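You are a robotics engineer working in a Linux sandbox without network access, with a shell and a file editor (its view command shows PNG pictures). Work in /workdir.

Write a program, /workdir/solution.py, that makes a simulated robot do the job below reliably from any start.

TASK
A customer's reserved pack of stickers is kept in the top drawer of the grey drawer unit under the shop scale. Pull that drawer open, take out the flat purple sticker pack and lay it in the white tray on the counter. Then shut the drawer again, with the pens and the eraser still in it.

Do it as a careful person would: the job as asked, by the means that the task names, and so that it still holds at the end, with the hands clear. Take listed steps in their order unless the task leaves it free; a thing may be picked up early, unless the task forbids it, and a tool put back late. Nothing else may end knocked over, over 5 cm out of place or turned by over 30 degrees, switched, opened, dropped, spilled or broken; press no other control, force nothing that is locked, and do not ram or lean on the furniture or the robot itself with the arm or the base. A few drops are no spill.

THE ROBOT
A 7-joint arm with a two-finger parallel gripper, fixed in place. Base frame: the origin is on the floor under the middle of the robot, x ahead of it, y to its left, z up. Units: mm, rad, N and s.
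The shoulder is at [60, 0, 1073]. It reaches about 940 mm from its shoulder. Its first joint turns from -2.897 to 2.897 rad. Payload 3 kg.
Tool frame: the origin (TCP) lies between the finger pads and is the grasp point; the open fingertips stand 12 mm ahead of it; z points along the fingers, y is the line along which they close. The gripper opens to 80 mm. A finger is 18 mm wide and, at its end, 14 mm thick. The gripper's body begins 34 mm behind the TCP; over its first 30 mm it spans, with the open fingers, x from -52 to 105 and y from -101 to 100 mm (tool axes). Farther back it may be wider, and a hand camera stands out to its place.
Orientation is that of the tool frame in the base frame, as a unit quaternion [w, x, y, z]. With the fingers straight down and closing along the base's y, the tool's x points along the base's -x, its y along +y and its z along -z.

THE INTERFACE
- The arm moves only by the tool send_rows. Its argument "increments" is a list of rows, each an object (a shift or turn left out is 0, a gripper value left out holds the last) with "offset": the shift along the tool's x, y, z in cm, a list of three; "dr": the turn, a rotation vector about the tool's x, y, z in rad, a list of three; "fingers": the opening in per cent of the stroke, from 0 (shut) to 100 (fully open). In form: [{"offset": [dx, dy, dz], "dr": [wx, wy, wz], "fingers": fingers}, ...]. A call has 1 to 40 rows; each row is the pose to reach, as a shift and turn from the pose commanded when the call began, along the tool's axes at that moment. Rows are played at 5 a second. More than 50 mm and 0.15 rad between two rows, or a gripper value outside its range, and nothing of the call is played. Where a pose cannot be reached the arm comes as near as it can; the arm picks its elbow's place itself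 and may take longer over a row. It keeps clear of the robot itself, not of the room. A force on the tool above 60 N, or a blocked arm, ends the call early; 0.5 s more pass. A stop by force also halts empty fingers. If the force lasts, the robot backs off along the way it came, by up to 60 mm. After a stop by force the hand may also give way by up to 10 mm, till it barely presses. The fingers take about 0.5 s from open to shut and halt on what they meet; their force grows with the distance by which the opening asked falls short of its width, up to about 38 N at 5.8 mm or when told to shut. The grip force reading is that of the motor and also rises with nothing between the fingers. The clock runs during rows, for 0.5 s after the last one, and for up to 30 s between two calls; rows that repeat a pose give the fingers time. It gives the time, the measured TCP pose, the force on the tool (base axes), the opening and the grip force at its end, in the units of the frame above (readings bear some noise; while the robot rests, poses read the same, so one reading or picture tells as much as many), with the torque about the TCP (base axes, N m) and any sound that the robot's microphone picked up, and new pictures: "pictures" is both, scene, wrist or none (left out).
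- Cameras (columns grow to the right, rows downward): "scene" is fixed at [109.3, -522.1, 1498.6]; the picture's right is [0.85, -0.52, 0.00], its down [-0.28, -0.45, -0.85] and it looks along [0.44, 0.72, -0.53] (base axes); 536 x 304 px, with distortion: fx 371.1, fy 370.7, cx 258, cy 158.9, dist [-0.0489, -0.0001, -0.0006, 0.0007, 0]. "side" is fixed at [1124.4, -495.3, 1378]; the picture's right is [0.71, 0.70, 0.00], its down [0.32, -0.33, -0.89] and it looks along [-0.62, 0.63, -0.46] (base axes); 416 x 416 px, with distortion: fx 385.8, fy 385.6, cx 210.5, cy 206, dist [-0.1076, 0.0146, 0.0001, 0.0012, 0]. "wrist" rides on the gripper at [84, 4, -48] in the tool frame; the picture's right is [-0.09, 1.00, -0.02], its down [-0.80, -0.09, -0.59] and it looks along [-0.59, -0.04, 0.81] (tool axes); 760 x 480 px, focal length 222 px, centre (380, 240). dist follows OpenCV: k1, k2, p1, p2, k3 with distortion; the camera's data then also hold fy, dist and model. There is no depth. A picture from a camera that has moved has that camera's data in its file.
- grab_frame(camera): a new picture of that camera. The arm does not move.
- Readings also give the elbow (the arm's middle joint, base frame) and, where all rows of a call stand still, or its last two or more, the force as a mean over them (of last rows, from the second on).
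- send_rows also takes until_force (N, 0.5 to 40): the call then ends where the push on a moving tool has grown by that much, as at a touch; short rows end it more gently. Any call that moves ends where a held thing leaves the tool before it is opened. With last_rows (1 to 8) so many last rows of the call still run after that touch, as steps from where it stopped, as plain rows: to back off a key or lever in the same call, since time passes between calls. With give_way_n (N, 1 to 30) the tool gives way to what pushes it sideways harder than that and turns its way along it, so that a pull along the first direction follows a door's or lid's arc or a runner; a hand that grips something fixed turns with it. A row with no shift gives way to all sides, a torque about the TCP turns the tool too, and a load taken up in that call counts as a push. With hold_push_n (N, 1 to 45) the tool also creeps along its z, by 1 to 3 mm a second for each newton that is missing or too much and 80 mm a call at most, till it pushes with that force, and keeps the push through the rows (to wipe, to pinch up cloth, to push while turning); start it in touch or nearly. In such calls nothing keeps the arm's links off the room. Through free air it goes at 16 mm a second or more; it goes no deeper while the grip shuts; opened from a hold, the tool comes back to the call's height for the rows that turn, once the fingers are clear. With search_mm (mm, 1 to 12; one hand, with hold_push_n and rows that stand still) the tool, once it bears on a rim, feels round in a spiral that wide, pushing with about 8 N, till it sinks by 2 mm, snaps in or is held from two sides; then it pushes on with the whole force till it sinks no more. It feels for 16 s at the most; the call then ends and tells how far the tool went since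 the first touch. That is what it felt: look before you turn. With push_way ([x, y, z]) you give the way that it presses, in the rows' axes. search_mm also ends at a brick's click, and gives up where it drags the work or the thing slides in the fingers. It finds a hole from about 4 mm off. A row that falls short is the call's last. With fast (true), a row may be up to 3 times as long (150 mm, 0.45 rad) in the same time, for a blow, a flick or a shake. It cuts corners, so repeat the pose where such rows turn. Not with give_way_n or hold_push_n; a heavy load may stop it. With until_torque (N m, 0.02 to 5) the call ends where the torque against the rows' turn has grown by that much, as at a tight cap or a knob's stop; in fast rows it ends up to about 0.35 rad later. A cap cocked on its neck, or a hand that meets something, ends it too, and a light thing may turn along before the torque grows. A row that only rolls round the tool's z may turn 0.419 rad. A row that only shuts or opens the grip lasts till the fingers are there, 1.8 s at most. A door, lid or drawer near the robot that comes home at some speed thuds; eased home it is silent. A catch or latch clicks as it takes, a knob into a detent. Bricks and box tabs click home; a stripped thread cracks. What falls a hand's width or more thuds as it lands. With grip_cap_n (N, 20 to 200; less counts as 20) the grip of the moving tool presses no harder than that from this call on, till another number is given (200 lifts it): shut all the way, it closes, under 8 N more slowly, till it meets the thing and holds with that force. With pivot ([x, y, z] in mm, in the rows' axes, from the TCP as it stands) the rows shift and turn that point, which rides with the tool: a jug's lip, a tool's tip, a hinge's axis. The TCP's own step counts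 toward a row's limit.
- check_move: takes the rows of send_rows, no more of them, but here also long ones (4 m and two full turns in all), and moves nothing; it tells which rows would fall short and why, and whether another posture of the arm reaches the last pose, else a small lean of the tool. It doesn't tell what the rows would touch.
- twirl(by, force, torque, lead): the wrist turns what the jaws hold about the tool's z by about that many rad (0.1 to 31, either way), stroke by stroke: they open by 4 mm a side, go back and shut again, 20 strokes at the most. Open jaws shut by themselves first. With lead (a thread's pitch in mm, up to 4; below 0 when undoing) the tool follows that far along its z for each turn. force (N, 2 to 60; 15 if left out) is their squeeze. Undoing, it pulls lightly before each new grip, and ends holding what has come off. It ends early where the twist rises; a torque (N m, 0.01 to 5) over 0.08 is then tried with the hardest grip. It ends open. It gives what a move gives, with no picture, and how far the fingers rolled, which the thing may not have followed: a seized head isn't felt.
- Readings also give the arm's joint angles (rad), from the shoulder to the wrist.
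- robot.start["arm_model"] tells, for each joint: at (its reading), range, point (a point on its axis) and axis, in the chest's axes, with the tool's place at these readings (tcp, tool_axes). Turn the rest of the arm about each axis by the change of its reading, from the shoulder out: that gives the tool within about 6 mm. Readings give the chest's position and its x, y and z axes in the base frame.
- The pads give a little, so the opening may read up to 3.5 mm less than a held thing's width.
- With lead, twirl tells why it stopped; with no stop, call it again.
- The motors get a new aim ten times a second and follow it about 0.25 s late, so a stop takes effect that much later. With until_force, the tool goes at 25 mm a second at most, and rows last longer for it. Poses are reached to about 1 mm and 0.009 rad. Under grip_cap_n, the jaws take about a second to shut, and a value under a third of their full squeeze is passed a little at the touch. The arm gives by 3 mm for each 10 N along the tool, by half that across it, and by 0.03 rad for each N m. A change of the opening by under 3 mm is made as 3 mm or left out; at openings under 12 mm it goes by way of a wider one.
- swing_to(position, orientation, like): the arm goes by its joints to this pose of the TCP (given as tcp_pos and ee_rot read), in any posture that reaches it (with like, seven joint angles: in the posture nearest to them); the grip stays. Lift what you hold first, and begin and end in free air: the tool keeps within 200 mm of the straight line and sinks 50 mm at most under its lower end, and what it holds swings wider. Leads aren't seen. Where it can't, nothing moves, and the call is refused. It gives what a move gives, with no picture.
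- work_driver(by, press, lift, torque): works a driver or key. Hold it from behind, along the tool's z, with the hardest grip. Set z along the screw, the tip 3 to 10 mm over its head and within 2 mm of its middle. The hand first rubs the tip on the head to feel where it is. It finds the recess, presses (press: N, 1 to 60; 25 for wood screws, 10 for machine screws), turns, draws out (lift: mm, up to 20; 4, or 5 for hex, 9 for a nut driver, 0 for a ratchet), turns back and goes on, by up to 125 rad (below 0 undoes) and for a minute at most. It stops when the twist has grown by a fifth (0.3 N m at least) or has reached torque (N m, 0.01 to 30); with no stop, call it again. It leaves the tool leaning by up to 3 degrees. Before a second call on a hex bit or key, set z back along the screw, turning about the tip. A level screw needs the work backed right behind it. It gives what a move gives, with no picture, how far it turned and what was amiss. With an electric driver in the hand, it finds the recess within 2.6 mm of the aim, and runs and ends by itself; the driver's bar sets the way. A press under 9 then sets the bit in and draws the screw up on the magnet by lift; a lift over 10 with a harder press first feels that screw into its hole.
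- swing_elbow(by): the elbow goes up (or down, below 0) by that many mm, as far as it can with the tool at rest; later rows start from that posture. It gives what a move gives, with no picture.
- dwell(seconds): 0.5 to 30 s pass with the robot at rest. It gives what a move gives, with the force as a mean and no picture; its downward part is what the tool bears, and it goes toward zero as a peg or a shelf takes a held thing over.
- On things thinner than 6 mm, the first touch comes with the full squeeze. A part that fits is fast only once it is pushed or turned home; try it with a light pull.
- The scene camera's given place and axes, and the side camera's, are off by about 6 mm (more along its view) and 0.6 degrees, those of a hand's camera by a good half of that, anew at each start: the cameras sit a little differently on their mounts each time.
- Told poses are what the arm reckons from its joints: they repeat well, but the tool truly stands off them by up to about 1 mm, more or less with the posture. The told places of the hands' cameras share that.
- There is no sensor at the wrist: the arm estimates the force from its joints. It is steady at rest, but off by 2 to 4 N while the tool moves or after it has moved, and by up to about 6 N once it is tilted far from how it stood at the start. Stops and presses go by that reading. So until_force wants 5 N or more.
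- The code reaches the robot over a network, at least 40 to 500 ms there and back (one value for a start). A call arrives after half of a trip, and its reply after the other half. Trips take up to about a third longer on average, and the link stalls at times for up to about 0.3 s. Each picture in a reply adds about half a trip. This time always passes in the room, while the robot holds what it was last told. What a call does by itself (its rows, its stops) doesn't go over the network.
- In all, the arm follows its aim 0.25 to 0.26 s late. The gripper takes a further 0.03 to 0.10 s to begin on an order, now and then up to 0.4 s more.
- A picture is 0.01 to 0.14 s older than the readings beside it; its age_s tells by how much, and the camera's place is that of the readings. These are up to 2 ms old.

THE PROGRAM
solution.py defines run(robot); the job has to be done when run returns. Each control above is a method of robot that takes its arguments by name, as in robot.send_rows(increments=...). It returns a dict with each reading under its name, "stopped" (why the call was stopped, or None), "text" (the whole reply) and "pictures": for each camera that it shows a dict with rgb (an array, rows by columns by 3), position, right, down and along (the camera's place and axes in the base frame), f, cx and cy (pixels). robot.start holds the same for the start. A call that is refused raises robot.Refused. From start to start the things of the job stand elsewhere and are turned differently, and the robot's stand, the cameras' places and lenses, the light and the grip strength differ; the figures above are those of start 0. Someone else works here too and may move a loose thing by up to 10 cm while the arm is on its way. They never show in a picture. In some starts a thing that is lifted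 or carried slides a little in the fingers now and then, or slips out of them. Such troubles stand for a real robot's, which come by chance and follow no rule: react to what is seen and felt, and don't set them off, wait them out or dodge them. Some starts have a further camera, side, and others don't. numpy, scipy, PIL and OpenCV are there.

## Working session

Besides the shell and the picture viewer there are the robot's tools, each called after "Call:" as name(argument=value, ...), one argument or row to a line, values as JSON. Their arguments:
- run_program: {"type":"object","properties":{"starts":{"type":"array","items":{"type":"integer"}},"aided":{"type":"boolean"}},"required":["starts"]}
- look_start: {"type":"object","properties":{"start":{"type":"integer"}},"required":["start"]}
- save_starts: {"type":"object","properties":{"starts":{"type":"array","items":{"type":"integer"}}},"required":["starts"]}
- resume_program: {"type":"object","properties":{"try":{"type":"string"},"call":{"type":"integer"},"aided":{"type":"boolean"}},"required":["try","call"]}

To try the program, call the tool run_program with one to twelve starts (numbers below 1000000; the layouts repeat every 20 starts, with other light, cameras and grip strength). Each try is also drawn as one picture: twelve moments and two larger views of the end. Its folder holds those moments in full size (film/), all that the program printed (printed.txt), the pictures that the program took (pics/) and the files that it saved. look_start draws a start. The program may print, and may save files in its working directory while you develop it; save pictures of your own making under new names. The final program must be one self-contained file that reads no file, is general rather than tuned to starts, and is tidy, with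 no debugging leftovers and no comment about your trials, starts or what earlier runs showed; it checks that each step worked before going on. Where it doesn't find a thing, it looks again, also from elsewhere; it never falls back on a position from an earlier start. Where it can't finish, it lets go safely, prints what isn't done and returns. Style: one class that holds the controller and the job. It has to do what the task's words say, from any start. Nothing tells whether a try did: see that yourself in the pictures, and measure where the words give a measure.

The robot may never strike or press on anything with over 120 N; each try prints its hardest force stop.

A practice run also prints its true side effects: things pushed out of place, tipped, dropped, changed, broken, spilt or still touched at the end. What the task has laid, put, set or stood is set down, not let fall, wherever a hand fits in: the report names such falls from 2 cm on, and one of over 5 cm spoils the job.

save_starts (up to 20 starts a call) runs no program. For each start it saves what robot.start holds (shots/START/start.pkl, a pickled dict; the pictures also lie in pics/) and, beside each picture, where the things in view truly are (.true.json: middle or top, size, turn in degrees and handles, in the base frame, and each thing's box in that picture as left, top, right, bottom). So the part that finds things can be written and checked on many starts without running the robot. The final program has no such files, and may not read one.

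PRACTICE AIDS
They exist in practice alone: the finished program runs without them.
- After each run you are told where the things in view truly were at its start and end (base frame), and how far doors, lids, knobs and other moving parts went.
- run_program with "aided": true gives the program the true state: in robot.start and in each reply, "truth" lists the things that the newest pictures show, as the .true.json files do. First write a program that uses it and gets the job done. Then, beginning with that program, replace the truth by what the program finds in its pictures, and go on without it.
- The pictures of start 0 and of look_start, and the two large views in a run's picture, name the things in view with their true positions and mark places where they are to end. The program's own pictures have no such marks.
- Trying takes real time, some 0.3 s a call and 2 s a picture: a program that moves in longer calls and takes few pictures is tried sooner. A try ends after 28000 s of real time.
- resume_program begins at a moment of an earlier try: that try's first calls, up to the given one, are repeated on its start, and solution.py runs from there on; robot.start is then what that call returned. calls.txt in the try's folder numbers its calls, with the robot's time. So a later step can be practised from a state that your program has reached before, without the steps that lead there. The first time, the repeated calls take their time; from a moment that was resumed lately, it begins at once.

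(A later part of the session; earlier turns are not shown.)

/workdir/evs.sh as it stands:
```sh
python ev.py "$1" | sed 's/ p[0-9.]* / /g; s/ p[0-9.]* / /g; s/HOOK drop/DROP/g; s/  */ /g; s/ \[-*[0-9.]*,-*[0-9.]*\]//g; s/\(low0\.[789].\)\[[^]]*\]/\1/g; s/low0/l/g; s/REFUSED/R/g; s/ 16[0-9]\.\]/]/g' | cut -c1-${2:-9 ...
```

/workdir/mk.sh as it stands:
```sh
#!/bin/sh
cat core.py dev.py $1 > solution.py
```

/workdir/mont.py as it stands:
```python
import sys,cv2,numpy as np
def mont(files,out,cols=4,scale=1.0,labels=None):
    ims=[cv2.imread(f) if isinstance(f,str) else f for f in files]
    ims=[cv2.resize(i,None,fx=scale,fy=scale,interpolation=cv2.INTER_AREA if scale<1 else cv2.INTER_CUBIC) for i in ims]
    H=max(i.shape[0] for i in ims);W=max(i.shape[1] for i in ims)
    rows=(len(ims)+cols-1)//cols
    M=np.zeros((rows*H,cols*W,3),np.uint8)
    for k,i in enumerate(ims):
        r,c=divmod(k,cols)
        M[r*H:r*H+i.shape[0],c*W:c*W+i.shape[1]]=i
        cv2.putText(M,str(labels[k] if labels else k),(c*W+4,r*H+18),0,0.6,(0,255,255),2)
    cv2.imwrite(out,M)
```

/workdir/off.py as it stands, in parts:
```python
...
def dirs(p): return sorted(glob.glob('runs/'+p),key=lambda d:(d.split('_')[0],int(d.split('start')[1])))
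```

Call:
run_program(
  starts=[120,121,122,123,124,125,126,127,128,129],
)

```text
start 120: the program ran to its end; ended at 152 s after 68 calls; force stops 0; side effects: none; picture: runs/026_start120/film.png
truly, at the start (base frame, mm): top supply unit drawer middle [929.0, 222.0, 782.0], slid to 94.7 (shut 0.0, open 475.0); sticker pack middle [874.0, 176.0, 771.0], turned -97.0 degrees; weighing tray top [628.0, 549.0, 906.0], turned 119.0 degrees
truly, at the end (base frame, mm): top supply unit drawer middle [997.0, 288.0, 782.0], slid to 0.0 (shut 0.0, open 475.0); sticker pack middle [623.0, 540.0, 914.0], turned 30.0 degrees; weighing tray top [628.0, 549.0, 906.0], turned 119.0 degrees; shop scale tare button middle [1049.0, 143.0, 968.0], slid to -0.0 (shut 0.0, open 2.0)
truly, parts that move: top supply unit drawer slides from 0 (shut) to 475 (open) mm: 94.7 at the start, 0 to 442.9 on the way, 0 at the end; shop scale tare button slides from 0 (shut) to 2 (open) mm: -0 at the start, -0 to -0 on the way, -0 at the end; second supply unit drawer slides from 0 (shut) to 475 (open) mm: 0 at the start, 0 to 0 on the way, 0 at the end; third supply unit drawer slides from 0 (shut) to 475 (open) mm: 0 at the start, 0 to 0 on the way, 0 at the end

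start 121: the program ran to its end; ended at 185 s after 72 calls; force stops 0; side effects: none; picture: runs/026_start121/film.png
truly, at the start (base frame, mm): top supply unit drawer middle [553.0, 751.0, 773.0], slid to 88.8 (shut 0.0, open 475.0); sticker pack middle [624.0, 654.0, 761.0], turned 119.0 degrees; weighing tray top [9.0, 774.0, 897.0], turned 100.0 degrees; shop scale tare button middle [584.0, 785.0, 958.0], slid to -0.0 (shut 0.0, open 2.0)
truly, at the end (base frame, mm): top supply unit drawer middle [555.0, 839.0, 773.0], slid to 0.0 (shut 0.0, open 475.0); sticker pack middle [7.0, 769.0, 905.0], turned -4.0 degrees; weighing tray top [8.0, 774.0, 897.0], turned 100.0 degrees; shop scale tare button middle [584.0, 785.0, 958.0], slid to -0.0 (shut 0.0, open 2.0)
truly, parts that move: top supply unit drawer slides from 0 (shut) to 475 (open) mm: 88.8 at the start, 0 to 445.7 on the way, 0 at the end; shop scale tare button slides from 0 (shut) to 2 (open) mm: -0 at the start, -0 to -0 on the way, -0 at the end; supply cupboard door turns from 0 (shut) to 108 (open) degrees: 0 at the start, 0 to 0 on the way, 0 at the end

start 122: the program ran to its end; ended at 151 s after 69 calls; force stops 0; side effects: none; picture: runs/026_start122/film.png
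truly, at the start (base frame, mm): top supply unit drawer middle [830.0, -464.0, 773.0], slid to 55.1 (shut 0.0, open 475.0); sticker pack middle [874.0, -605.0, 761.0], turned 12.0 degrees; weighing tray top [760.0, -139.0, 897.0], turned -79.0 degrees
truly, at the end (base frame, mm): top supply unit drawer middle [884.0, -460.0, 773.0], slid to 0.0 (shut 0.0, open 475.0); sticker pack middle [750.0, -147.0, 905.0], turned 12.0 degrees; weighing tray top [760.0, -139.0, 897.0], turned -79.0 degrees; shop scale tare button middle [877.0, -651.0, 958.0], slid to -0.0 (shut 0.0, open 2.0); weighing tray middle [760.0, -139.0, 903.0], turned -79.0 degrees; shop scale middle [970.0, -526.0, 1104.0], turned -59.0 degrees
truly, parts that move: top supply unit drawer slides from 0 (shut) to 475 (open) mm: 55.1 at the start, 0 to 444.2 on the way, 0 at the end; shop scale tare button slides from 0 (shut) to 2 (open) mm: -0 at the start, -0 to -0 on the way, -0 at the end; second supply unit drawer slides from 0 (shut) to 475 (open) mm: 0 at the start, 0 to 0 on the way, 0 at the end; third supply unit drawer slides from 0 (shut) to 475 (open) mm: 0 at the start, 0 to 0 on the way, 0 at the end

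start 123: the program ran to its end; ended at 217 s after 96 calls; force stops 0; side effects: none; picture: runs/026_start123/film.png
truly, at the start (base frame, mm): top supply unit drawer middle [876.0, 482.0, 779.0], slid to 0.0 (shut 0.0, open 475.0); weighing tray top [552.0, 664.0, 903.0], turned 147.0 degrees
truly, at the end (base frame, mm): top supply unit drawer middle [876.0, 482.0, 779.0], slid to 0.0 (shut 0.0, open 475.0); sticker pack middle [497.0, 637.0, 911.0], turned 56.0 degrees; weighing tray top [552.0, 664.0, 903.0], turned 147.0 degrees; shop scale tare button middle [890.0, 396.0, 965.0], slid to -0.0 (shut 0.0, open 2.0); shop scale middle [1004.0, 502.0, 1110.0], turned -70.0 degrees
truly, parts that move: top supply unit drawer slides from 0 (shut) to 475 (open) mm: 0 at the start, 0 to 443.1 on the way, 0 at the end; shop scale tare button slides from 0 (shut) to 2 (open) mm: -0 at the start, -0 to -0 on the way, -0 at the end; second supply unit drawer slides from 0 (shut) to 475 (open) mm: 0 at the start, 0 to 0 on the way, 0 at the end; third supply unit drawer slides from 0 (shut) to 475 (open) mm: 0 at the start, 0 to 0 on the way, 0 at the end

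start 124: the program ran to its end; ended at 227 s after 110 calls; force stops 0; side effects: none; picture: runs/026_start124/film.png
truly, at the start (base frame, mm): top supply unit drawer middle [811.0, 392.0, 776.0], slid to 83.9 (shut 0.0, open 475.0); sticker pack middle [744.0, 459.0, 764.0], turned 123.0 degrees; weighing tray top [388.0, 840.0, 900.0], turned 123.0 degrees
truly, at the end (base frame, mm): top supply unit drawer middle [877.0, 444.0, 776.0], slid to 0.1 (shut 0.0, open 475.0); sticker pack middle [429.0, 761.0, 908.0], turned -56.0 degrees; weighing tray top [388.0, 840.0, 900.0], turned 123.0 degrees; shop scale tare button middle [997.0, 277.0, 961.0], slid to -0.0 (shut 0.0, open 2.0); shop scale middle [1011.0, 432.0, 1107.0], turned -28.0 degrees
truly, parts that move: top supply unit drawer slides from 0 (shut) to 475 (open) mm: 83.9 at the start, 0.1 to 444.1 on the way, 0.1 at the end; shop scale tare button slides from 0 (shut) to 2 (open) mm: -0 at the start, -0 to -0 on the way, -0 at the end; second supply unit drawer slides from 0 (shut) to 475 (open) mm: 0 at the start, 0 to 0 on the way, 0 at the end; supply cupboard door turns from 0 (shut) to 108 (open) degrees: 0 at the start, 0 to 0 on the way, 0 at the end; third supply unit drawer slides from 0 (shut) to 475 (open) mm: 0 at the start, 0 to 0 on the way, 0 at the end

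start 125: the program ran to its end; ended at 317 s after 144 calls; force stops 0; side effects: none; picture: runs/026_start125/film.png
truly, at the start (base frame, mm): top supply unit drawer middle [689.0, 617.0, 772.0], slid to 54.8 (shut 0.0, open 475.0); sticker pack middle [651.0, 537.0, 760.0], turned -177.0 degrees; weighing tray top [123.0, 565.0, 896.0], turned -142.0 degrees; weighing tray middle [123.0, 565.0, 902.0], turned -142.0 degrees
truly, at the end (base frame, mm): top supply unit drawer middle [689.0, 672.0, 772.0], slid to -0.0 (shut 0.0, open 475.0); weighing tray top [123.0, 565.0, 896.0], turned -142.0 degrees
truly, parts that move: top supply unit drawer slides from 0 (shut) to 475 (open) mm: 54.8 at the start, 0 to 448.6 on the way, -0 at the end; second supply unit drawer slides from 0 (shut) to 475 (open) mm: 0 at the start, 0 to 0 on the way, 0 at the end; third supply unit drawer slides from 0 (shut) to 475 (open) mm: 0 at the start, 0 to 0 on the way, 0 at the end; supply cupboard door turns from 0 (shut) to 108 (open) degrees: 0 at the start, 0 to 0 on the way, 0 at the end

start 126: the program ran to its end; ended at 202 s after 90 calls; force stops 0; side effects: none; picture: runs/026_start126/film.png
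truly, at the start (base frame, mm): top supply unit drawer middle [786.0, 587.0, 777.0], slid to 0.0 (shut 0.0, open 475.0); weighing tray top [394.0, 787.0, 901.0], turned 41.0 degrees
truly, at the end (base frame, mm): top supply unit drawer middle [786.0, 587.0, 777.0], slid to 0.2 (shut 0.0, open 475.0); sticker pack middle [379.0, 762.0, 909.0], turned 141.0 degrees; weighing tray top [394.0, 788.0, 901.0], turned 41.0 degrees; shop scale tare button middle [771.0, 528.0, 962.0], slid to -0.0 (shut 0.0, open 2.0); shop scale middle [911.0, 596.0, 1108.0], turned -87.0 degrees
truly, parts that move: top supply unit drawer slides from 0 (shut) to 475 (open) mm: 0 at the start, 0 to 445 on the way, 0.2 at the end; shop scale tare button slides from 0 (shut) to 2 (open) mm: -0 at the start, -0 to -0 on the way, -0 at the end; second supply unit drawer slides from 0 (shut) to 475 (open) mm: 0 at the start, 0 to 0 on the way, 0 at the end; third supply unit drawer slides from 0 (shut) to 475 (open) mm: 0 at the start, 0 to 0 on the way, 0 at the end

start 127: the program ran to its end; ended at 157 s after 69 calls; force stops 0; side effects: none; picture: runs/026_start127/film.png
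truly, at the start (base frame, mm): top supply unit drawer middle [829.0, -393.0, 780.0], slid to 0.0 (shut 0.0, open 475.0); weighing tray top [700.0, 34.0, 904.0], turned -99.0 degrees; weighing tray middle [700.0, 34.0, 910.0], turned -99.0 degrees
truly, at the end (base frame, mm): top supply unit drawer middle [829.0, -393.0, 780.0], slid to 0.2 (shut 0.0, open 475.0); sticker pack middle [710.0, 36.0, 912.0], turned 171.0 degrees; weighing tray top [701.0, 34.0, 904.0], turned -99.0 degrees; shop scale tare button middle [823.0, -589.0, 965.0], slid to -0.0 (shut 0.0, open 2.0); shop scale middle [918.0, -466.0, 1111.0], turned -61.0 degrees
truly, parts that move: top supply unit drawer slides from 0 (shut) to 475 (open) mm: 0 at the start, 0 to 444.9 on the way, 0.2 at the end; shop scale tare button slides from 0 (shut) to 2 (open) mm: -0 at the start, -0 to -0 on the way, -0 at the end; second supply unit drawer slides from 0 (shut) to 475 (open) mm: 0 at the start, 0 to 0 on the way, 0 at the end; third supply unit drawer slides from 0 (shut) to 475 (open) mm: 0 at the start, 0 to 0 on the way, 0 at the end

start 128: the program ran to its end; ended at 155 s after 70 calls; force stops 0; side effects: none; picture: runs/026_start128/film.png
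truly, at the start (base frame, mm): top supply unit drawer middle [723.0, 555.0, 774.0], slid to 0.0 (shut 0.0, open 475.0); weighing tray top [293.0, 784.0, 898.0], turned -74.0 degrees
truly, at the end (base frame, mm): top supply unit drawer middle [723.0, 555.0, 774.0], slid to 0.1 (shut 0.0, open 475.0); sticker pack middle [269.0, 765.0, 906.0], turned 17.0 degrees; weighing tray top [293.0, 785.0, 898.0], turned -74.0 degrees; shop scale middle [856.0, 574.0, 1105.0], turned -17.0 degrees
truly, parts that move: top supply unit drawer slides from 0 (shut) to 475 (open) mm: 0 at the start, 0 to 391.2 on the way, 0.1 at the end; shop scale tare button slides from 0 (shut) to 2 (open) mm: -0 at the start, -0 to -0 on the way, -0 at the end; second supply unit drawer slides from 0 (shut) to 475 (open) mm: 0 at the start, 0 to 0 on the way, 0 at the end; third supply unit drawer slides from 0 (shut) to 475 (open) mm: 0 at the start, 0 to 0 on the way, 0 at the end

start 129: the program ran to its end; ended at 209 s after 96 calls; force stops 0; side effects: none; picture: runs/026_start129/film.png
truly, at the start (base frame, mm): top supply unit drawer middle [766.0, 272.0, 782.0], slid to 0.0 (shut 0.0, open 475.0); weighing tray top [369.0, 575.0, 906.0], turned 157.0 degrees; shop scale tare button middle [736.0, 207.0, 967.0], slid to -0.0 (shut 0.0, open 2.0)
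truly, at the end (base frame, mm): top supply unit drawer middle [766.0, 272.0, 782.0], slid to 0.0 (shut 0.0, open 475.0); sticker pack middle [368.0, 561.0, 914.0], turned -112.0 degrees; weighing tray top [369.0, 575.0, 906.0], turned 157.0 degrees; shop scale tare button middle [736.0, 207.0, 967.0], slid to -0.0 (shut 0.0, open 2.0); shop scale middle [880.0, 266.0, 1113.0], turned -91.0 degrees
truly, parts that move: top supply unit drawer slides from 0 (shut) to 475 (open) mm: 0 at the start, 0 to 304.4 on the way, 0 at the end; shop scale tare button slides from 0 (shut) to 2 (open) mm: -0 at the start, -0 to -0 on the way, -0 at the end
```

Call:
run_program(
  starts=[130,131,132,133,134,135,136,137,138,139],
)

```text
start 130: the program ran to its end; ended at 164 s after 70 calls; force stops 0; side effects: none; picture: runs/027_start130/film.png
truly, at the start (base frame, mm): top supply unit drawer middle [688.0, 483.0, 779.0], slid to 39.8 (shut 0.0, open 475.0); weighing tray top [281.0, 776.0, 903.0], turned -57.0 degrees; weighing tray middle [281.0, 776.0, 909.0], turned -57.0 degrees
truly, at the end (base frame, mm): top supply unit drawer middle [715.0, 512.0, 779.0], slid to 0.0 (shut 0.0, open 475.0); sticker pack middle [259.0, 765.0, 911.0], turned -147.0 degrees; weighing tray top [281.0, 776.0, 903.0], turned -57.0 degrees; shop scale middle [849.0, 526.0, 1110.0], turned 13.0 degrees; shop scale tare button middle [941.0, 401.0, 964.0], slid to -0.0 (shut 0.0, open 2.0)
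truly, parts that move: top supply unit drawer slides from 0 (shut) to 475 (open) mm: 39.8 at the start, -0 to 360.9 on the way, 0 at the end; second supply unit drawer slides from 0 (shut) to 475 (open) mm: 0 at the start, 0 to 0 on the way, 0 at the end; third supply unit drawer slides from 0 (shut) to 475 (open) mm: 0 at the start, 0 to 0 on the way, 0 at the end; shop scale tare button slides from 0 (shut) to 2 (open) mm: -0 at the start, -0 to -0 on the way, -0 at the end

start 131: the program ran to its end; ended at 154 s after 68 calls; force stops 0; side effects: none; picture: runs/027_start131/film.png
truly, at the start (base frame, mm): top supply unit drawer middle [895.0, 380.0, 786.0], slid to 27.4 (shut 0.0, open 475.0); weighing tray top [579.0, 599.0, 910.0], turned 114.0 degrees
truly, at the end (base frame, mm): top supply unit drawer middle [916.0, 397.0, 786.0], slid to 0.0 (shut 0.0, open 475.0); sticker pack middle [569.0, 594.0, 918.0], turned 24.0 degrees; weighing tray top [579.0, 599.0, 910.0], turned 114.0 degrees; shop scale tare button middle [951.0, 266.0, 971.0], slid to -0.0 (shut 0.0, open 2.0); shop scale middle [1033.0, 397.0, 1117.0], turned -55.0 degrees; weighing tray middle [579.0, 599.0, 916.0], turned 114.0 degrees
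truly, parts that move: top supply unit drawer slides from 0 (shut) to 475 (open) mm: 27.4 at the start, 0 to 447.7 on the way, 0 at the end; shop scale tare button slides from 0 (shut) to 2 (open) mm: -0 at the start, -0 to -0 on the way, -0 at the end; second supply unit drawer slides from 0 (shut) to 475 (open) mm: 0 at the start, 0 to 0 on the way, 0 at the end; third supply unit drawer slides from 0 (shut) to 475 (open) mm: 0 at the start, 0 to 0 on the way, 0 at the end

start 132: the program ran to its end; ended at 289 s after 132 calls; force stops 0; side effects: none; picture: runs/027_start132/film.png
truly, at the start (base frame, mm): top supply unit drawer middle [617.0, 674.0, 770.0], slid to 0.0 (shut 0.0, open 475.0); weighing tray top [255.0, 587.0, 894.0], turned 154.0 degrees; weighing tray middle [255.0, 587.0, 900.0], turned 154.0 degrees
truly, at the end (base frame, mm): top supply unit drawer middle [617.0, 674.0, 770.0], slid to 0.0 (shut 0.0, open 475.0); sticker pack middle [249.0, 579.0, 902.0], turned -116.0 degrees; weighing tray top [255.0, 588.0, 894.0], turned 154.0 degrees; shop scale tare button middle [767.0, 625.0, 955.0], slid to -0.0 (shut 0.0, open 2.0); shop scale middle [705.0, 768.0, 1101.0], turned 1.0 degrees; weighing tray middle [255.0, 588.0, 900.0], turned 154.0 degrees
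truly, parts that move: top supply unit drawer slides from 0 (shut) to 475 (open) mm: 0 at the start, 0 to 445.3 on the way, 0 at the end; shop scale tare button slides from 0 (shut) to 2 (open) mm: -0 at the start, -0 to -0 on the way, -0 at the end; second supply unit drawer slides from 0 (shut) to 475 (open) mm: 0 at the start, 0 to 0 on the way, 0 at the end; third supply unit drawer slides from 0 (shut) to 475 (open) mm: 0 at the start, 0 to 0 on the way, 0 at the end

start 133: the program ran to its end; ended at 146 s after 72 calls; force stops 0; side effects: none; picture: runs/027_start133/film.png
truly, at the start (base frame, mm): top supply unit drawer middle [465.0, 776.0, 786.0], slid to 88.2 (shut 0.0, open 475.0); sticker pack middle [439.0, 797.0, 774.0], turned 104.0 degrees; weighing tray top [104.0, 788.0, 910.0], turned 23.0 degrees; weighing tray middle [104.0, 788.0, 916.0], turned 23.0 degrees
truly, at the end (base frame, mm): top supply unit drawer middle [470.0, 864.0, 786.0], slid to 0.0 (shut 0.0, open 475.0); sticker pack middle [112.0, 775.0, 918.0], turned 114.0 degrees; weighing tray top [104.0, 789.0, 910.0], turned 23.0 degrees; shop scale tare button middle [592.0, 786.0, 971.0], slid to -0.0 (shut 0.0, open 2.0); shop scale middle [560.0, 938.0, 1117.0], turned -11.0 degrees
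truly, parts that move: top supply unit drawer slides from 0 (shut) to 475 (open) mm: 88.2 at the start, -0 to 428.2 on the way, 0 at the end; shop scale tare button slides from 0 (shut) to 2 (open) mm: -0 at the start, -0 to -0 on the way, -0 at the end; second supply unit drawer slides from 0 (shut) to 475 (open) mm: 0 at the start, 0 to 0 on the way, 0 at the end; third supply unit drawer slides from 0 (shut) to 475 (open) mm: 0 at the start, 0 to 0 on the way, 0 at the end

start 134: the program ran to its end; ended at 169 s after 69 calls; force stops 0; side effects: none; picture: runs/027_start134/film.png
truly, at the start (base frame, mm): top supply unit drawer middle [968.0, 95.0, 772.0], slid to 91.7 (shut 0.0, open 475.0); sticker pack middle [882.0, 58.0, 761.0], turned -11.0 degrees; weighing tray top [615.0, 508.0, 896.0], turned -153.0 degrees
truly, at the end (base frame, mm): top supply unit drawer middle [1040.0, 152.0, 772.0], slid to 0.0 (shut 0.0, open 475.0); sticker pack middle [616.0, 520.0, 904.0], turned 117.0 degrees; weighing tray top [615.0, 508.0, 896.0], turned -153.0 degrees; shop scale tare button middle [1087.0, 25.0, 958.0], slid to -0.0 (shut 0.0, open 2.0)
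truly, parts that move: top supply unit drawer slides from 0 (shut) to 475 (open) mm: 91.7 at the start, -0 to 447.2 on the way, 0 at the end; shop scale tare button slides from 0 (shut) to 2 (open) mm: -0 at the start, -0 to -0 on the way, -0 at the end; supply cupboard door turns from 0 (shut) to 108 (open) degrees: 0 at the start, 0 to 0 on the way, 0 at the end; third supply unit drawer slides from 0 (shut) to 475 (open) mm: 0 at the start, 0 to 0 on the way, 0 at the end

start 135: the program ran to its end; ended at 177 s after 73 calls; force stops 0; side effects: none; picture: runs/027_start135/film.png
truly, at the start (base frame, mm): top supply unit drawer middle [377.0, 860.0, 785.0], slid to 0.0 (shut 0.0, open 475.0); weighing tray top [-48.0, 697.0, 909.0], turned 3.0 degrees; weighing tray middle [-48.0, 697.0, 915.0], turned 3.0 degrees
truly, at the end (base frame, mm): top supply unit drawer middle [377.0, 860.0, 785.0], slid to 0.3 (shut 0.0, open 475.0); sticker pack middle [-52.0, 700.0, 917.0], turned -87.0 degrees; weighing tray top [-48.0, 697.0, 909.0], turned 3.0 degrees; shop scale tare button middle [468.0, 798.0, 970.0], slid to -0.0 (shut 0.0, open 2.0); shop scale middle [450.0, 953.0, 1116.0], turned -16.0 degrees
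truly, parts that move: top supply unit drawer slides from 0 (shut) to 475 (open) mm: 0 at the start, 0 to 386.1 on the way, 0.3 at the end; shop scale tare button slides from 0 (shut) to 2 (open) mm: -0 at the start, -0 to -0 on the way, -0 at the end; second supply unit drawer slides from 0 (shut) to 475 (open) mm: 0 at the start, 0 to 0 on the way, 0 at the end; third supply unit drawer slides from 0 (shut) to 475 (open) mm: 0 at the start, 0 to 0 on the way, 0 at the end

start 136: the program ran to its end; ended at 165 s after 70 calls; force stops 0; side effects: none; picture: runs/027_start136/film.png
truly, at the start (base frame, mm): top supply unit drawer middle [511.0, 614.0, 774.0], slid to 43.0 (shut 0.0, open 475.0); weighing tray top [47.0, 550.0, 898.0], turned -160.0 degrees
truly, at the end (base frame, mm): top supply unit drawer middle [510.0, 657.0, 774.0], slid to 0.1 (shut 0.0, open 475.0); sticker pack middle [47.0, 557.0, 906.0], turned 110.0 degrees; weighing tray top [47.0, 550.0, 898.0], turned -160.0 degrees; shop scale middle [576.0, 745.0, 1105.0], turned 44.0 degrees
truly, parts that move: top supply unit drawer slides from 0 (shut) to 475 (open) mm: 43 at the start, 0.1 to 445.9 on the way, 0.1 at the end; shop scale tare button slides from 0 (shut) to 2 (open) mm: -0 at the start, -0 to -0 on the way, -0 at the end; second supply unit drawer slides from 0 (shut) to 475 (open) mm: 0 at the start, 0 to 0 on the way, 0 at the end; third supply unit drawer slides from 0 (shut) to 475 (open) mm: 0 at the start, 0 to 0 on the way, 0 at the end

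start 137: the program ran to its end; ended at 181 s after 73 calls; force stops 0; side effects: none; picture: runs/027_start137/film.png
truly, at the start (base frame, mm): top supply unit drawer middle [526.0, 796.0, 775.0], slid to 50.6 (shut 0.0, open 475.0); sticker pack middle [482.0, 793.0, 763.0], turned 68.0 degrees; weighing tray top [122.0, 790.0, 899.0], turned 84.0 degrees
truly, at the end (base frame, mm): top supply unit drawer middle [528.0, 847.0, 775.0], slid to 0.1 (shut 0.0, open 475.0); sticker pack middle [111.0, 786.0, 907.0], turned 173.0 degrees; weighing tray top [122.0, 790.0, 899.0], turned 84.0 degrees; shop scale tare button middle [706.0, 816.0, 960.0], slid to -0.0 (shut 0.0, open 2.0); shop scale middle [607.0, 936.0, 1106.0], turned 17.0 degrees
truly, parts that move: top supply unit drawer slides from 0 (shut) to 475 (open) mm: 50.6 at the start, 0.1 to 447.5 on the way, 0.1 at the end; shop scale tare button slides from 0 (shut) to 2 (open) mm: -0 at the start, -0 to -0 on the way, -0 at the end; second supply unit drawer slides from 0 (shut) to 475 (open) mm: 0 at the start, 0 to 0 on the way, 0 at the end; third supply unit drawer slides from 0 (shut) to 475 (open) mm: 0 at the start, 0 to 0 on the way, 0 at the end

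start 138: the program ran to its end; ended at 180 s after 70 calls; force stops 0; side effects: none; picture: runs/027_start138/film.png
truly, at the start (base frame, mm): top supply unit drawer middle [572.0, 736.0, 770.0], slid to 40.7 (shut 0.0, open 475.0); weighing tray top [112.0, 687.0, 894.0], turned 93.0 degrees; weighing tray middle [112.0, 687.0, 900.0], turned 93.0 degrees
truly, at the end (base frame, mm): top supply unit drawer middle [573.0, 777.0, 770.0], slid to 0.1 (shut 0.0, open 475.0); sticker pack middle [126.0, 686.0, 902.0], turned 3.0 degrees; weighing tray top [112.0, 687.0, 894.0], turned 93.0 degrees; shop scale tare button middle [698.0, 728.0, 955.0], slid to -0.0 (shut 0.0, open 2.0); shop scale middle [654.0, 877.0, 1101.0], turned -6.0 degrees
truly, parts that move: top supply unit drawer slides from 0 (shut) to 475 (open) mm: 40.7 at the start, 0.1 to 448.4 on the way, 0.1 at the end; shop scale tare button slides from 0 (shut) to 2 (open) mm: -0 at the start, -0 to -0 on the way, -0 at the end; second supply unit drawer slides from 0 (shut) to 475 (open) mm: 0 at the start, 0 to 0 on the way, 0 at the end; third supply unit drawer slides from 0 (shut) to 475 (open) mm: 0 at the start, 0 to 0 on the way, 0 at the end

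start 139: the program ran to its end; ended at 167 s after 68 calls; force stops 0; side effects: none; picture: runs/027_start139/film.png
truly, at the start (base frame, mm): top supply unit drawer middle [579.0, 817.0, 779.0], slid to 0.0 (shut 0.0, open 475.0); weighing tray top [291.0, 716.0, 903.0], turned -152.0 degrees; weighing tray middle [291.0, 716.0, 909.0], turned -152.0 degrees
truly, at the end (base frame, mm): top supply unit drawer middle [579.0, 817.0, 779.0], slid to 0.0 (shut 0.0, open 475.0); sticker pack middle [299.0, 704.0, 911.0], turned 119.0 degrees; weighing tray top [291.0, 716.0, 903.0], turned -152.0 degrees; weighing tray middle [291.0, 716.0, 909.0], turned -152.0 degrees; shop scale tare button middle [785.0, 806.0, 964.0], slid to -0.0 (shut 0.0, open 2.0)
truly, parts that move: top supply unit drawer slides from 0 (shut) to 475 (open) mm: 0 at the start, 0 to 444.9 on the way, 0 at the end; shop scale tare button slides from 0 (shut) to 2 (open) mm: -0 at the start, -0 to -0 on the way, -0 at the end; second supply unit drawer slides from 0 (shut) to 475 (open) mm: 0 at the start, 0 to 0 on the way, 0 at the end; third supply unit drawer slides from 0 (shut) to 475 (open) mm: 0 at the start, 0 to 0 on the way, 0 at the end
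```

View /workdir/runs/026_start125/film.png

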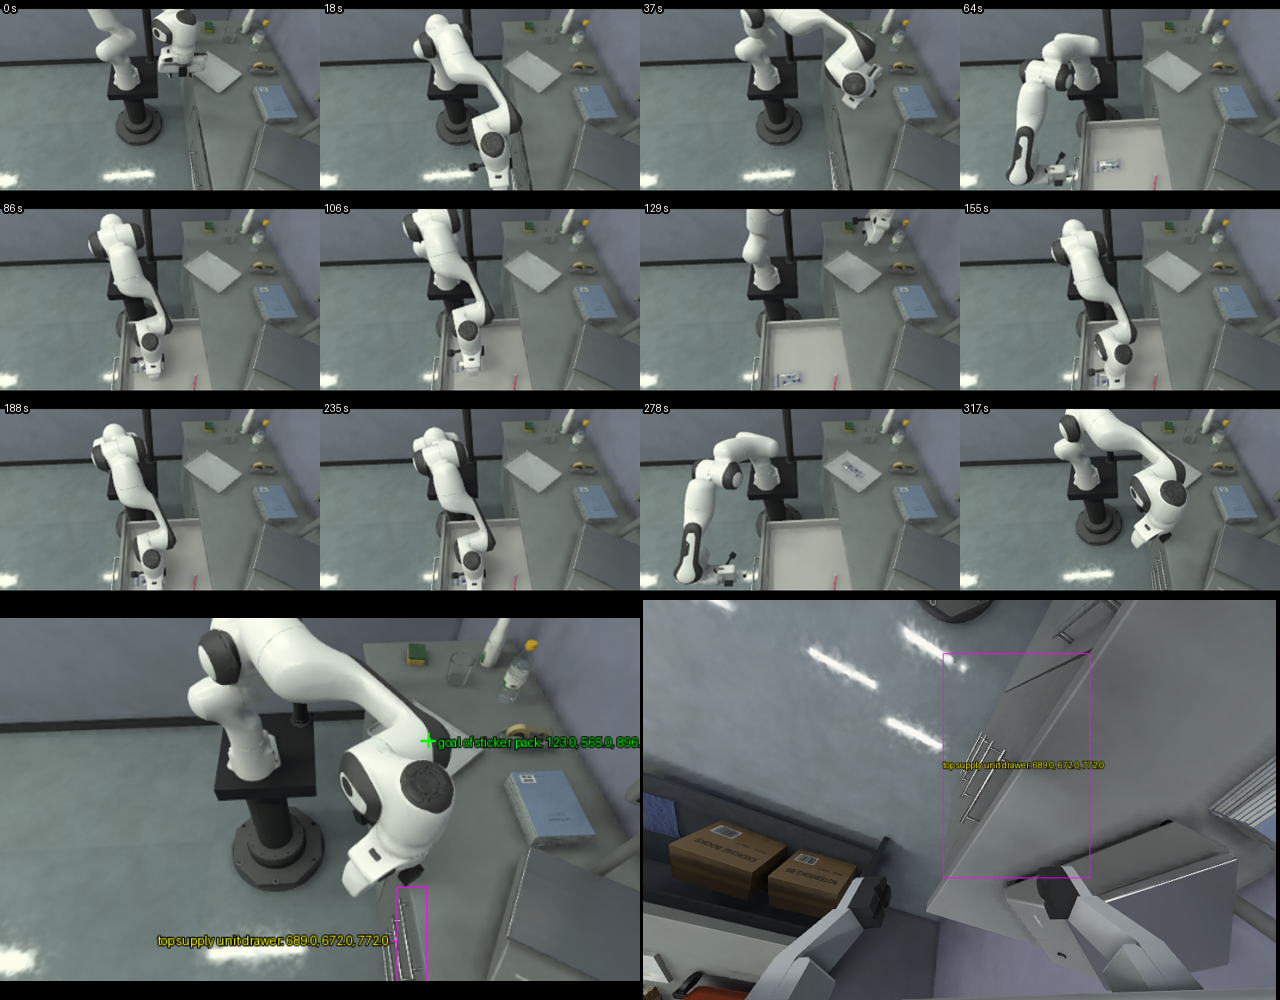

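```bash
cd /workdir && ls runs/026_start125 runs/026_start125/pics | head -60; cat runs/026_start125/printed.txt; cut -c1-170 runs/026_start125/calls.txt | sed -n 28,150p
```

```text
runs/026_start125:
calls.txt
film
film.png
pics
printed.txt
solution.py

runs/026_start125/pics:
000_scene.json
000_scene.png
000_side.json
000_side.png
000_wrist.json
000_wrist.png
004_wrist.json
004_wrist.png
007_wrist.json
007_wrist.png
009_wrist.json
009_wrist.png
013_wrist.json
013_wrist.png
015_wrist.json
015_wrist.png
018_wrist.json
018_wrist.png
024_wrist.json
024_wrist.png
046_wrist.json
046_wrist.png
049_wrist.json
049_wrist.png
051_wrist.json
051_wrist.png
054_wrist.json
054_wrist.png
064_wrist.json
064_wrist.png
067_wrist.json
067_wrist.png
069_wrist.json
069_wrist.png
072_wrist.json
072_wrist.png
076_wrist.json
076_wrist.png
078_wrist.json
078_wrist.png
081_wrist.json
081_wrist.png
084_wrist.json
084_wrist.png
087_wrist.json
087_wrist.png
089_wrist.json
089_wrist.png
092_wrist.json
092_wrist.png
101_wrist.json
28 63.5 s send_rows
29 65.1 s send_rows
30 66.9 s send_rows
31 68.5 s send_rows
32 71.0 s swing_to
33 73.0 s swing_to
34 74.7 s swing_to
35 74.9 s grab_frame
36 78.4 s swing_to
37 78.7 s grab_frame
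38 80.2 s send_rows
39 80.5 s grab_frame
40 85.8 s send_rows
41 86.1 s grab_frame
42 90.1 s send_rows
43 91.0 s send_rows
44 92.6 s send_rows
45 94.0 s send_rows
46 95.8 s send_rows
47 100.0 s send_rows
48 102.7 s swing_to
49 103.0 s grab_frame
50 106.4 s swing_to
51 106.7 s grab_frame
52 108.2 s send_rows
53 108.5 s grab_frame
54 114.0 s send_rows
55 114.3 s grab_frame
56 119.3 s send_rows
57 122.0 s swing_to
58 122.3 s grab_frame
59 125.1 s swing_to
60 125.3 s grab_frame
61 128.6 s swing_to
62 128.9 s grab_frame
63 132.0 s swing_to
64 134.0 s swing_to
65 134.3 s grab_frame
66 138.3 s swing_to
67 138.6 s grab_frame
68 140.2 s send_rows
69 140.4 s grab_frame
70 145.8 s send_rows
71 146.0 s grab_frame
72 150.1 s send_rows
73 151.0 s send_rows
74 152.6 s send_rows
75 154.7 s send_rows
76 156.9 s send_rows
77 159.8 s send_rows
78 162.4 s swing_to
79 162.7 s grab_frame
80 165.4 s swing_to
81 165.7 s grab_frame
82 168.9 s swing_to
83 169.1 s grab_frame
84 172.9 s swing_to
85 175.6 s swing_to
86 175.9 s grab_frame
87 180.1 s swing_to
88 180.4 s grab_frame
89 181.9 s send_rows
90 182.2 s grab_frame
91 187.7 s send_rows
92 188.0 s grab_frame
93 192.0 s send_rows
94 193.0 s send_rows
95 194.6 s send_rows
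96 196.5 s send_rows
97 198.3 s send_rows
98 201.5 s send_rows
99 204.2 s swing_to
100 204.5 s grab_frame
101 207.2 s swing_to
102 207.5 s grab_frame
103 210.0 s swing_to
104 210.3 s grab_frame
105 214.0 s swing_to
106 216.0 s swing_to
107 216.3 s grab_frame
108 220.5 s swing_to
109 220.8 s grab_frame
110 222.3 s send_rows
111 222.6 s grab_frame
112 227.9 s send_rows
113 228.1 s grab_frame
114 232.3 s send_rows
115 233.3 s send_rows
116 234.9 s send_rows
117 239.0 s send_rows
118 247.8 s send_rows
119 249.7 s send_rows
120 250.0 s grab_frame
121 254.7 s send_rows
122 256.3 s send_rows
123 257.8 s send_rows
124 259.8 s send_rows
125 263.8 s swing_to
126 264.1 s grab_frame
127 268.8 s send_rows
128 272.1 s swing_to
129 273.9 s swing_to
130 276.4 s swing_to
131 278.3 s swing_to
132 281.6 s send_rows
133 283.4 s send_rows
134 290.0 s send_rows
135 296.6 s send_rows
136 303.1 s send_rows
137 305.3 s send_rows
138 306.9 s send_rows
139 308.7 s send_rows
140 310.2 s send_rows
141 312.8 s swing_to
142 315.2 s swing_to
143 316.6 s swing_to
144 316.9 s grab_frame
```

```bash
cd /workdir && cp core.py final_v1.py && ./mk.sh
```

```text
(no output)
```

Call:
run_program(
  starts=[125,132,124,123],
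  aided=true,
)

```text
start 125: the program ran to its end; ended at 172 s after 71 calls; force stops 0; side effects: none; picture: runs/028_start125/film.png
truly, at the start (base frame, mm): top supply unit drawer middle [689.0, 617.0, 772.0], slid to 54.8 (shut 0.0, open 475.0); sticker pack middle [651.0, 537.0, 760.0], turned -177.0 degrees; weighing tray top [123.0, 565.0, 896.0], turned -142.0 degrees; weighing tray middle [123.0, 565.0, 902.0], turned -142.0 degrees
truly, at the end (base frame, mm): top supply unit drawer middle [689.0, 672.0, 772.0], slid to 0.0 (shut 0.0, open 475.0); weighing tray top [123.0, 565.0, 896.0], turned -142.0 degrees
truly, parts that move: top supply unit drawer slides from 0 (shut) to 475 (open) mm: 54.8 at the start, 0 to 447.7 on the way, 0 at the end; second supply unit drawer slides from 0 (shut) to 475 (open) mm: 0 at the start, 0 to 0 on the way, 0 at the end; third supply unit drawer slides from 0 (shut) to 475 (open) mm: 0 at the start, 0 to 0 on the way, 0 at the end; supply cupboard door turns from 0 (shut) to 108 (open) degrees: 0 at the start, 0 to 0 on the way, 0 at the end

start 132: the program ran to its end; ended at 229 s after 100 calls; force stops 0; side effects: none; picture: runs/028_start132/film.png
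truly, at the start (base frame, mm): top supply unit drawer middle [617.0, 674.0, 770.0], slid to 0.0 (shut 0.0, open 475.0); weighing tray top [255.0, 587.0, 894.0], turned 154.0 degrees; weighing tray middle [255.0, 587.0, 900.0], turned 154.0 degrees
truly, at the end (base frame, mm): top supply unit drawer middle [617.0, 674.0, 770.0], slid to 0.0 (shut 0.0, open 475.0); sticker pack middle [249.0, 583.0, 902.0], turned -115.0 degrees; weighing tray top [255.0, 587.0, 894.0], turned 154.0 degrees; shop scale tare button middle [767.0, 625.0, 955.0], slid to -0.0 (shut 0.0, open 2.0); shop scale middle [705.0, 768.0, 1101.0], turned 1.0 degrees; weighing tray middle [255.0, 587.0, 900.0], turned 154.0 degrees
truly, parts that move: top supply unit drawer slides from 0 (shut) to 475 (open) mm: 0 at the start, 0 to 445.8 on the way, 0 at the end; shop scale tare button slides from 0 (shut) to 2 (open) mm: -0 at the start, -0 to -0 on the way, -0 at the end; second supply unit drawer slides from 0 (shut) to 475 (open) mm: 0 at the start, 0 to 0 on the way, 0 at the end; third supply unit drawer slides from 0 (shut) to 475 (open) mm: 0 at the start, 0 to 0 on the way, 0 at the end

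start 124: the program ran to its end; ended at 152 s after 68 calls; force stops 0; side effects: none; picture: runs/028_start124/film.png
truly, at the start (base frame, mm): top supply unit drawer middle [811.0, 392.0, 776.0], slid to 83.9 (shut 0.0, open 475.0); sticker pack middle [744.0, 459.0, 764.0], turned 123.0 degrees; weighing tray top [388.0, 840.0, 900.0], turned 123.0 degrees
truly, at the end (base frame, mm): top supply unit drawer middle [877.0, 444.0, 776.0], slid to 0.0 (shut 0.0, open 475.0); sticker pack middle [425.0, 776.0, 908.0], turned -57.0 degrees; weighing tray top [388.0, 840.0, 900.0], turned 123.0 degrees; shop scale tare button middle [997.0, 277.0, 961.0], slid to -0.0 (shut 0.0, open 2.0); shop scale middle [1011.0, 432.0, 1107.0], turned -28.0 degrees
truly, parts that move: top supply unit drawer slides from 0 (shut) to 475 (open) mm: 83.9 at the start, 0 to 445.2 on the way, 0 at the end; shop scale tare button slides from 0 (shut) to 2 (open) mm: -0 at the start, -0 to -0 on the way, -0 at the end; second supply unit drawer slides from 0 (shut) to 475 (open) mm: 0 at the start, 0 to 0 on the way, 0 at the end; third supply unit drawer slides from 0 (shut) to 475 (open) mm: 0 at the start, 0 to 0 on the way, 0 at the end; supply cupboard door turns from 0 (shut) to 108 (open) degrees: 0 at the start, 0 to 0 on the way, 0 at the end

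start 123: the program ran to its end; ended at 162 s after 69 calls; force stops 0; side effects: none; picture: runs/028_start123/film.png
truly, at the start (base frame, mm): top supply unit drawer middle [876.0, 482.0, 779.0], slid to 0.0 (shut 0.0, open 475.0); weighing tray top [552.0, 664.0, 903.0], turned 147.0 degrees
truly, at the end (base frame, mm): top supply unit drawer middle [876.0, 482.0, 779.0], slid to 0.0 (shut 0.0, open 475.0); sticker pack middle [502.0, 641.0, 911.0], turned 57.0 degrees; weighing tray top [552.0, 664.0, 903.0], turned 147.0 degrees; shop scale tare button middle [890.0, 396.0, 965.0], slid to -0.0 (shut 0.0, open 2.0); shop scale middle [1004.0, 502.0, 1110.0], turned -70.0 degrees
truly, parts that move: top supply unit drawer slides from 0 (shut) to 475 (open) mm: 0 at the start, 0 to 443 on the way, 0 at the end; shop scale tare button slides from 0 (shut) to 2 (open) mm: -0 at the start, -0 to -0 on the way, -0 at the end; second supply unit drawer slides from 0 (shut) to 475 (open) mm: 0 at the start, 0 to 0 on the way, 0 at the end; third supply unit drawer slides from 0 (shut) to 475 (open) mm: 0 at the start, 0 to 0 on the way, 0 at the end
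```

```bash
cd /workdir && cp core.py solution.py; ./evs.sh '028*' 900
```

```text
028_start123 g.67 g.75 g.68 g.87 F p.86@223,-136,-29 A l.84 w58.7 t0.75 V p.78@-89,-378,112 <click> home 
028_start124 g.86 g.80 g.81 g.95 F p.85@212,-95,-29 A l.87 w58.8 t0.80 V p.85@-92,-537,111 <click> home 
028_start125 g.54 g.56 g.61 g.86 F p.76@279,-42,-29 A l.84 w59.1 t1.00 V p.78@-151,-576,112 <click> home 
028_start132 g.59 g.63 g.66 g.85 F p.84@258,-18,-29 A l.82 w58.9 SLIP[234.6 -17.2 39.5] F p.86@253,-24,-29 A l.06[3.2 6.5] None F p.57@214,42,-29 A l.83 w58.9 t1.00 V p.89@-120,-359,112 <click> home 
```

```bash
cd /workdir && ls runs/026_start125/pics | grep wrist.png | tr '\n' ' '; cat runs/026_start125/pics/046_wrist.json; cat off.py; cat > t17.py <<'EOF'
from off import *
import glob
fs=sorted(glob.glob('runs/%s/pics/*_wrist.png'%sys.argv[1]))
idx=[int(a) for a in sys.argv[2:]]
mont([cv2.imread(fs[i]) for i in idx],'v/p.png',3,0.6,[fs[i][-13:-10] for i in idx])
EOF
python t17.py 026_start125 9 11 12 14 15 16 19 20 21
```

```text
000_wrist.png 004_wrist.png 007_wrist.png 009_wrist.png 013_wrist.png 015_wrist.png 018_wrist.png 024_wrist.png 046_wrist.png 049_wrist.png 051_wrist.png 054_wrist.png 064_wrist.png 067_wrist.png 069_wrist.png 072_wrist.png 076_wrist.png 078_wrist.png 081_wrist.png 084_wrist.png 087_wrist.png 089_wrist.png 092_wrist.png 101_wrist.png 104_wrist.png 106_wrist.png 110_wrist.png 112_wrist.png 114_wrist.png 117_wrist.png 126_wrist.png 128_wrist.png 131_wrist.png 134_wrist.png 136_wrist.png 139_wrist.png 141_wrist.png 150_wrist.png 157_wrist.png 178_wrist.png {"position": [620.6, 206.0, 1135.6], "right": [-0.2665, 0.9637, -0.0185], "down": [0.9231, 0.2607, 0.2828], "along": [0.2774, 0.0584, -0.959], "f": 213.2, "cx": 380.0, "cy": 240.0, "age_s": 0.045}#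 offline harness: replay stored pictures through the perception code
import pickle,numpy as np,time,glob,cv2,sys
from core import *
import core
from geo import frame
from mont import mont
np.set_printoptions(precision=2,suppress=True,linewidth=200)
class Fake:
    class Refused(Exception):pass
    def __init__(s,start): s.start=start
    def grab_frame(s,camera): return {'pictures':{'wrist':s.pic}}
def load(d):
    st,S=pickle.load(open(d+'/shots.pkl','rb'))
    return StickerJob(Fake(st)),S
def shot(j,c,state=True):
    c['rgb']=cv2.imdecode(c['png'],1)
    j.robot.pic=c;j.tcp=c['p'];j.tool=c['R'];j.width=c['width'];j.holding=c.get('holding')
    if state:
        for k,v in c['state'].items():
            if k!='lens' or not j.lens_readings: setattr(j,k,v)
    return j.snap()
def top(j,s,spot,half,res=1.0):
    a,b=np.arange(-half[0],half[0]+.1,res),np.arange(-half[1],half[1]+.1,res)
    P=laid_out(spot[None],grid(a,b))[0].reshape(len(a),len(b),3)
    return j.sample({**s,'x':s['rgb'].astype(np.float32)},'x',P)
def bgr(x): return np.clip(np.nan_to_num(x),0,255).astype(np.uint8)[...,::-1].copy()
def packspot(c):
    P=c['truth']['sticker pack'];return np.r_[P['centre'],np.radians(P['yaw']+90)]
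def dirs(p): return sorted(glob.glob('runs/'+p),key=lambda d:(d.split('_')[0],int(d.split('start')[1])))
```

View /workdir/v/p.png

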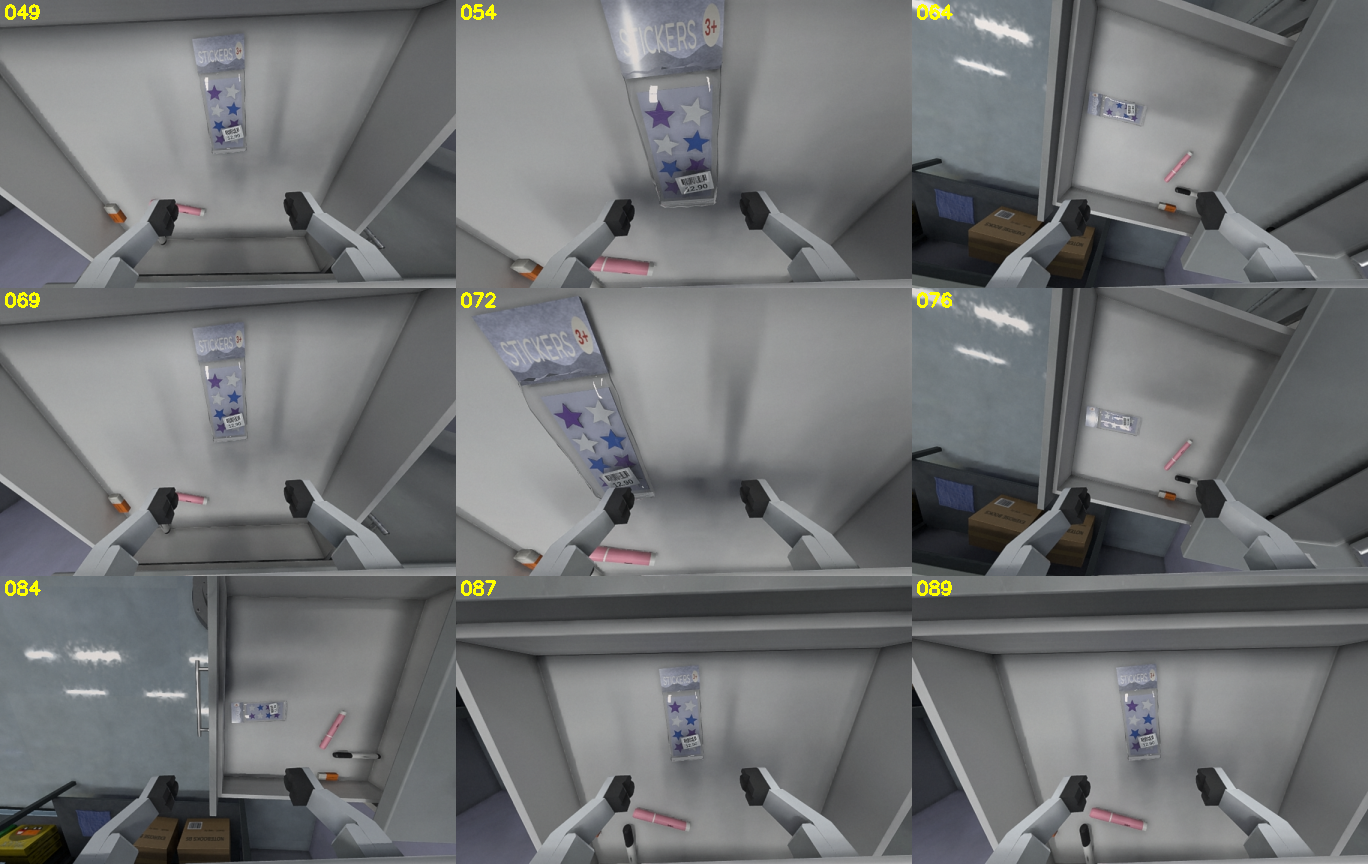

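```bash
cd /workdir && cmp core.py solution.py && cmp solution.py runs/026_start125/solution.py && echo same; cat > t18.py <<'EOF'
from off import *
import glob
ims=[];lab=[]
for d in sum([dirs(a) for a in sys.argv[1:]],[]):
    fs=sorted(glob.glob(d+'/pics/*_wrist.png'))
    ims.append(cv2.imread(fs[-2])[60:360,160:600]);lab.append(d[-3:])
mont(ims,'v/p.png',5,0.6,lab)
EOF
python t18.py '026*' '027*'
```

```text
same
```

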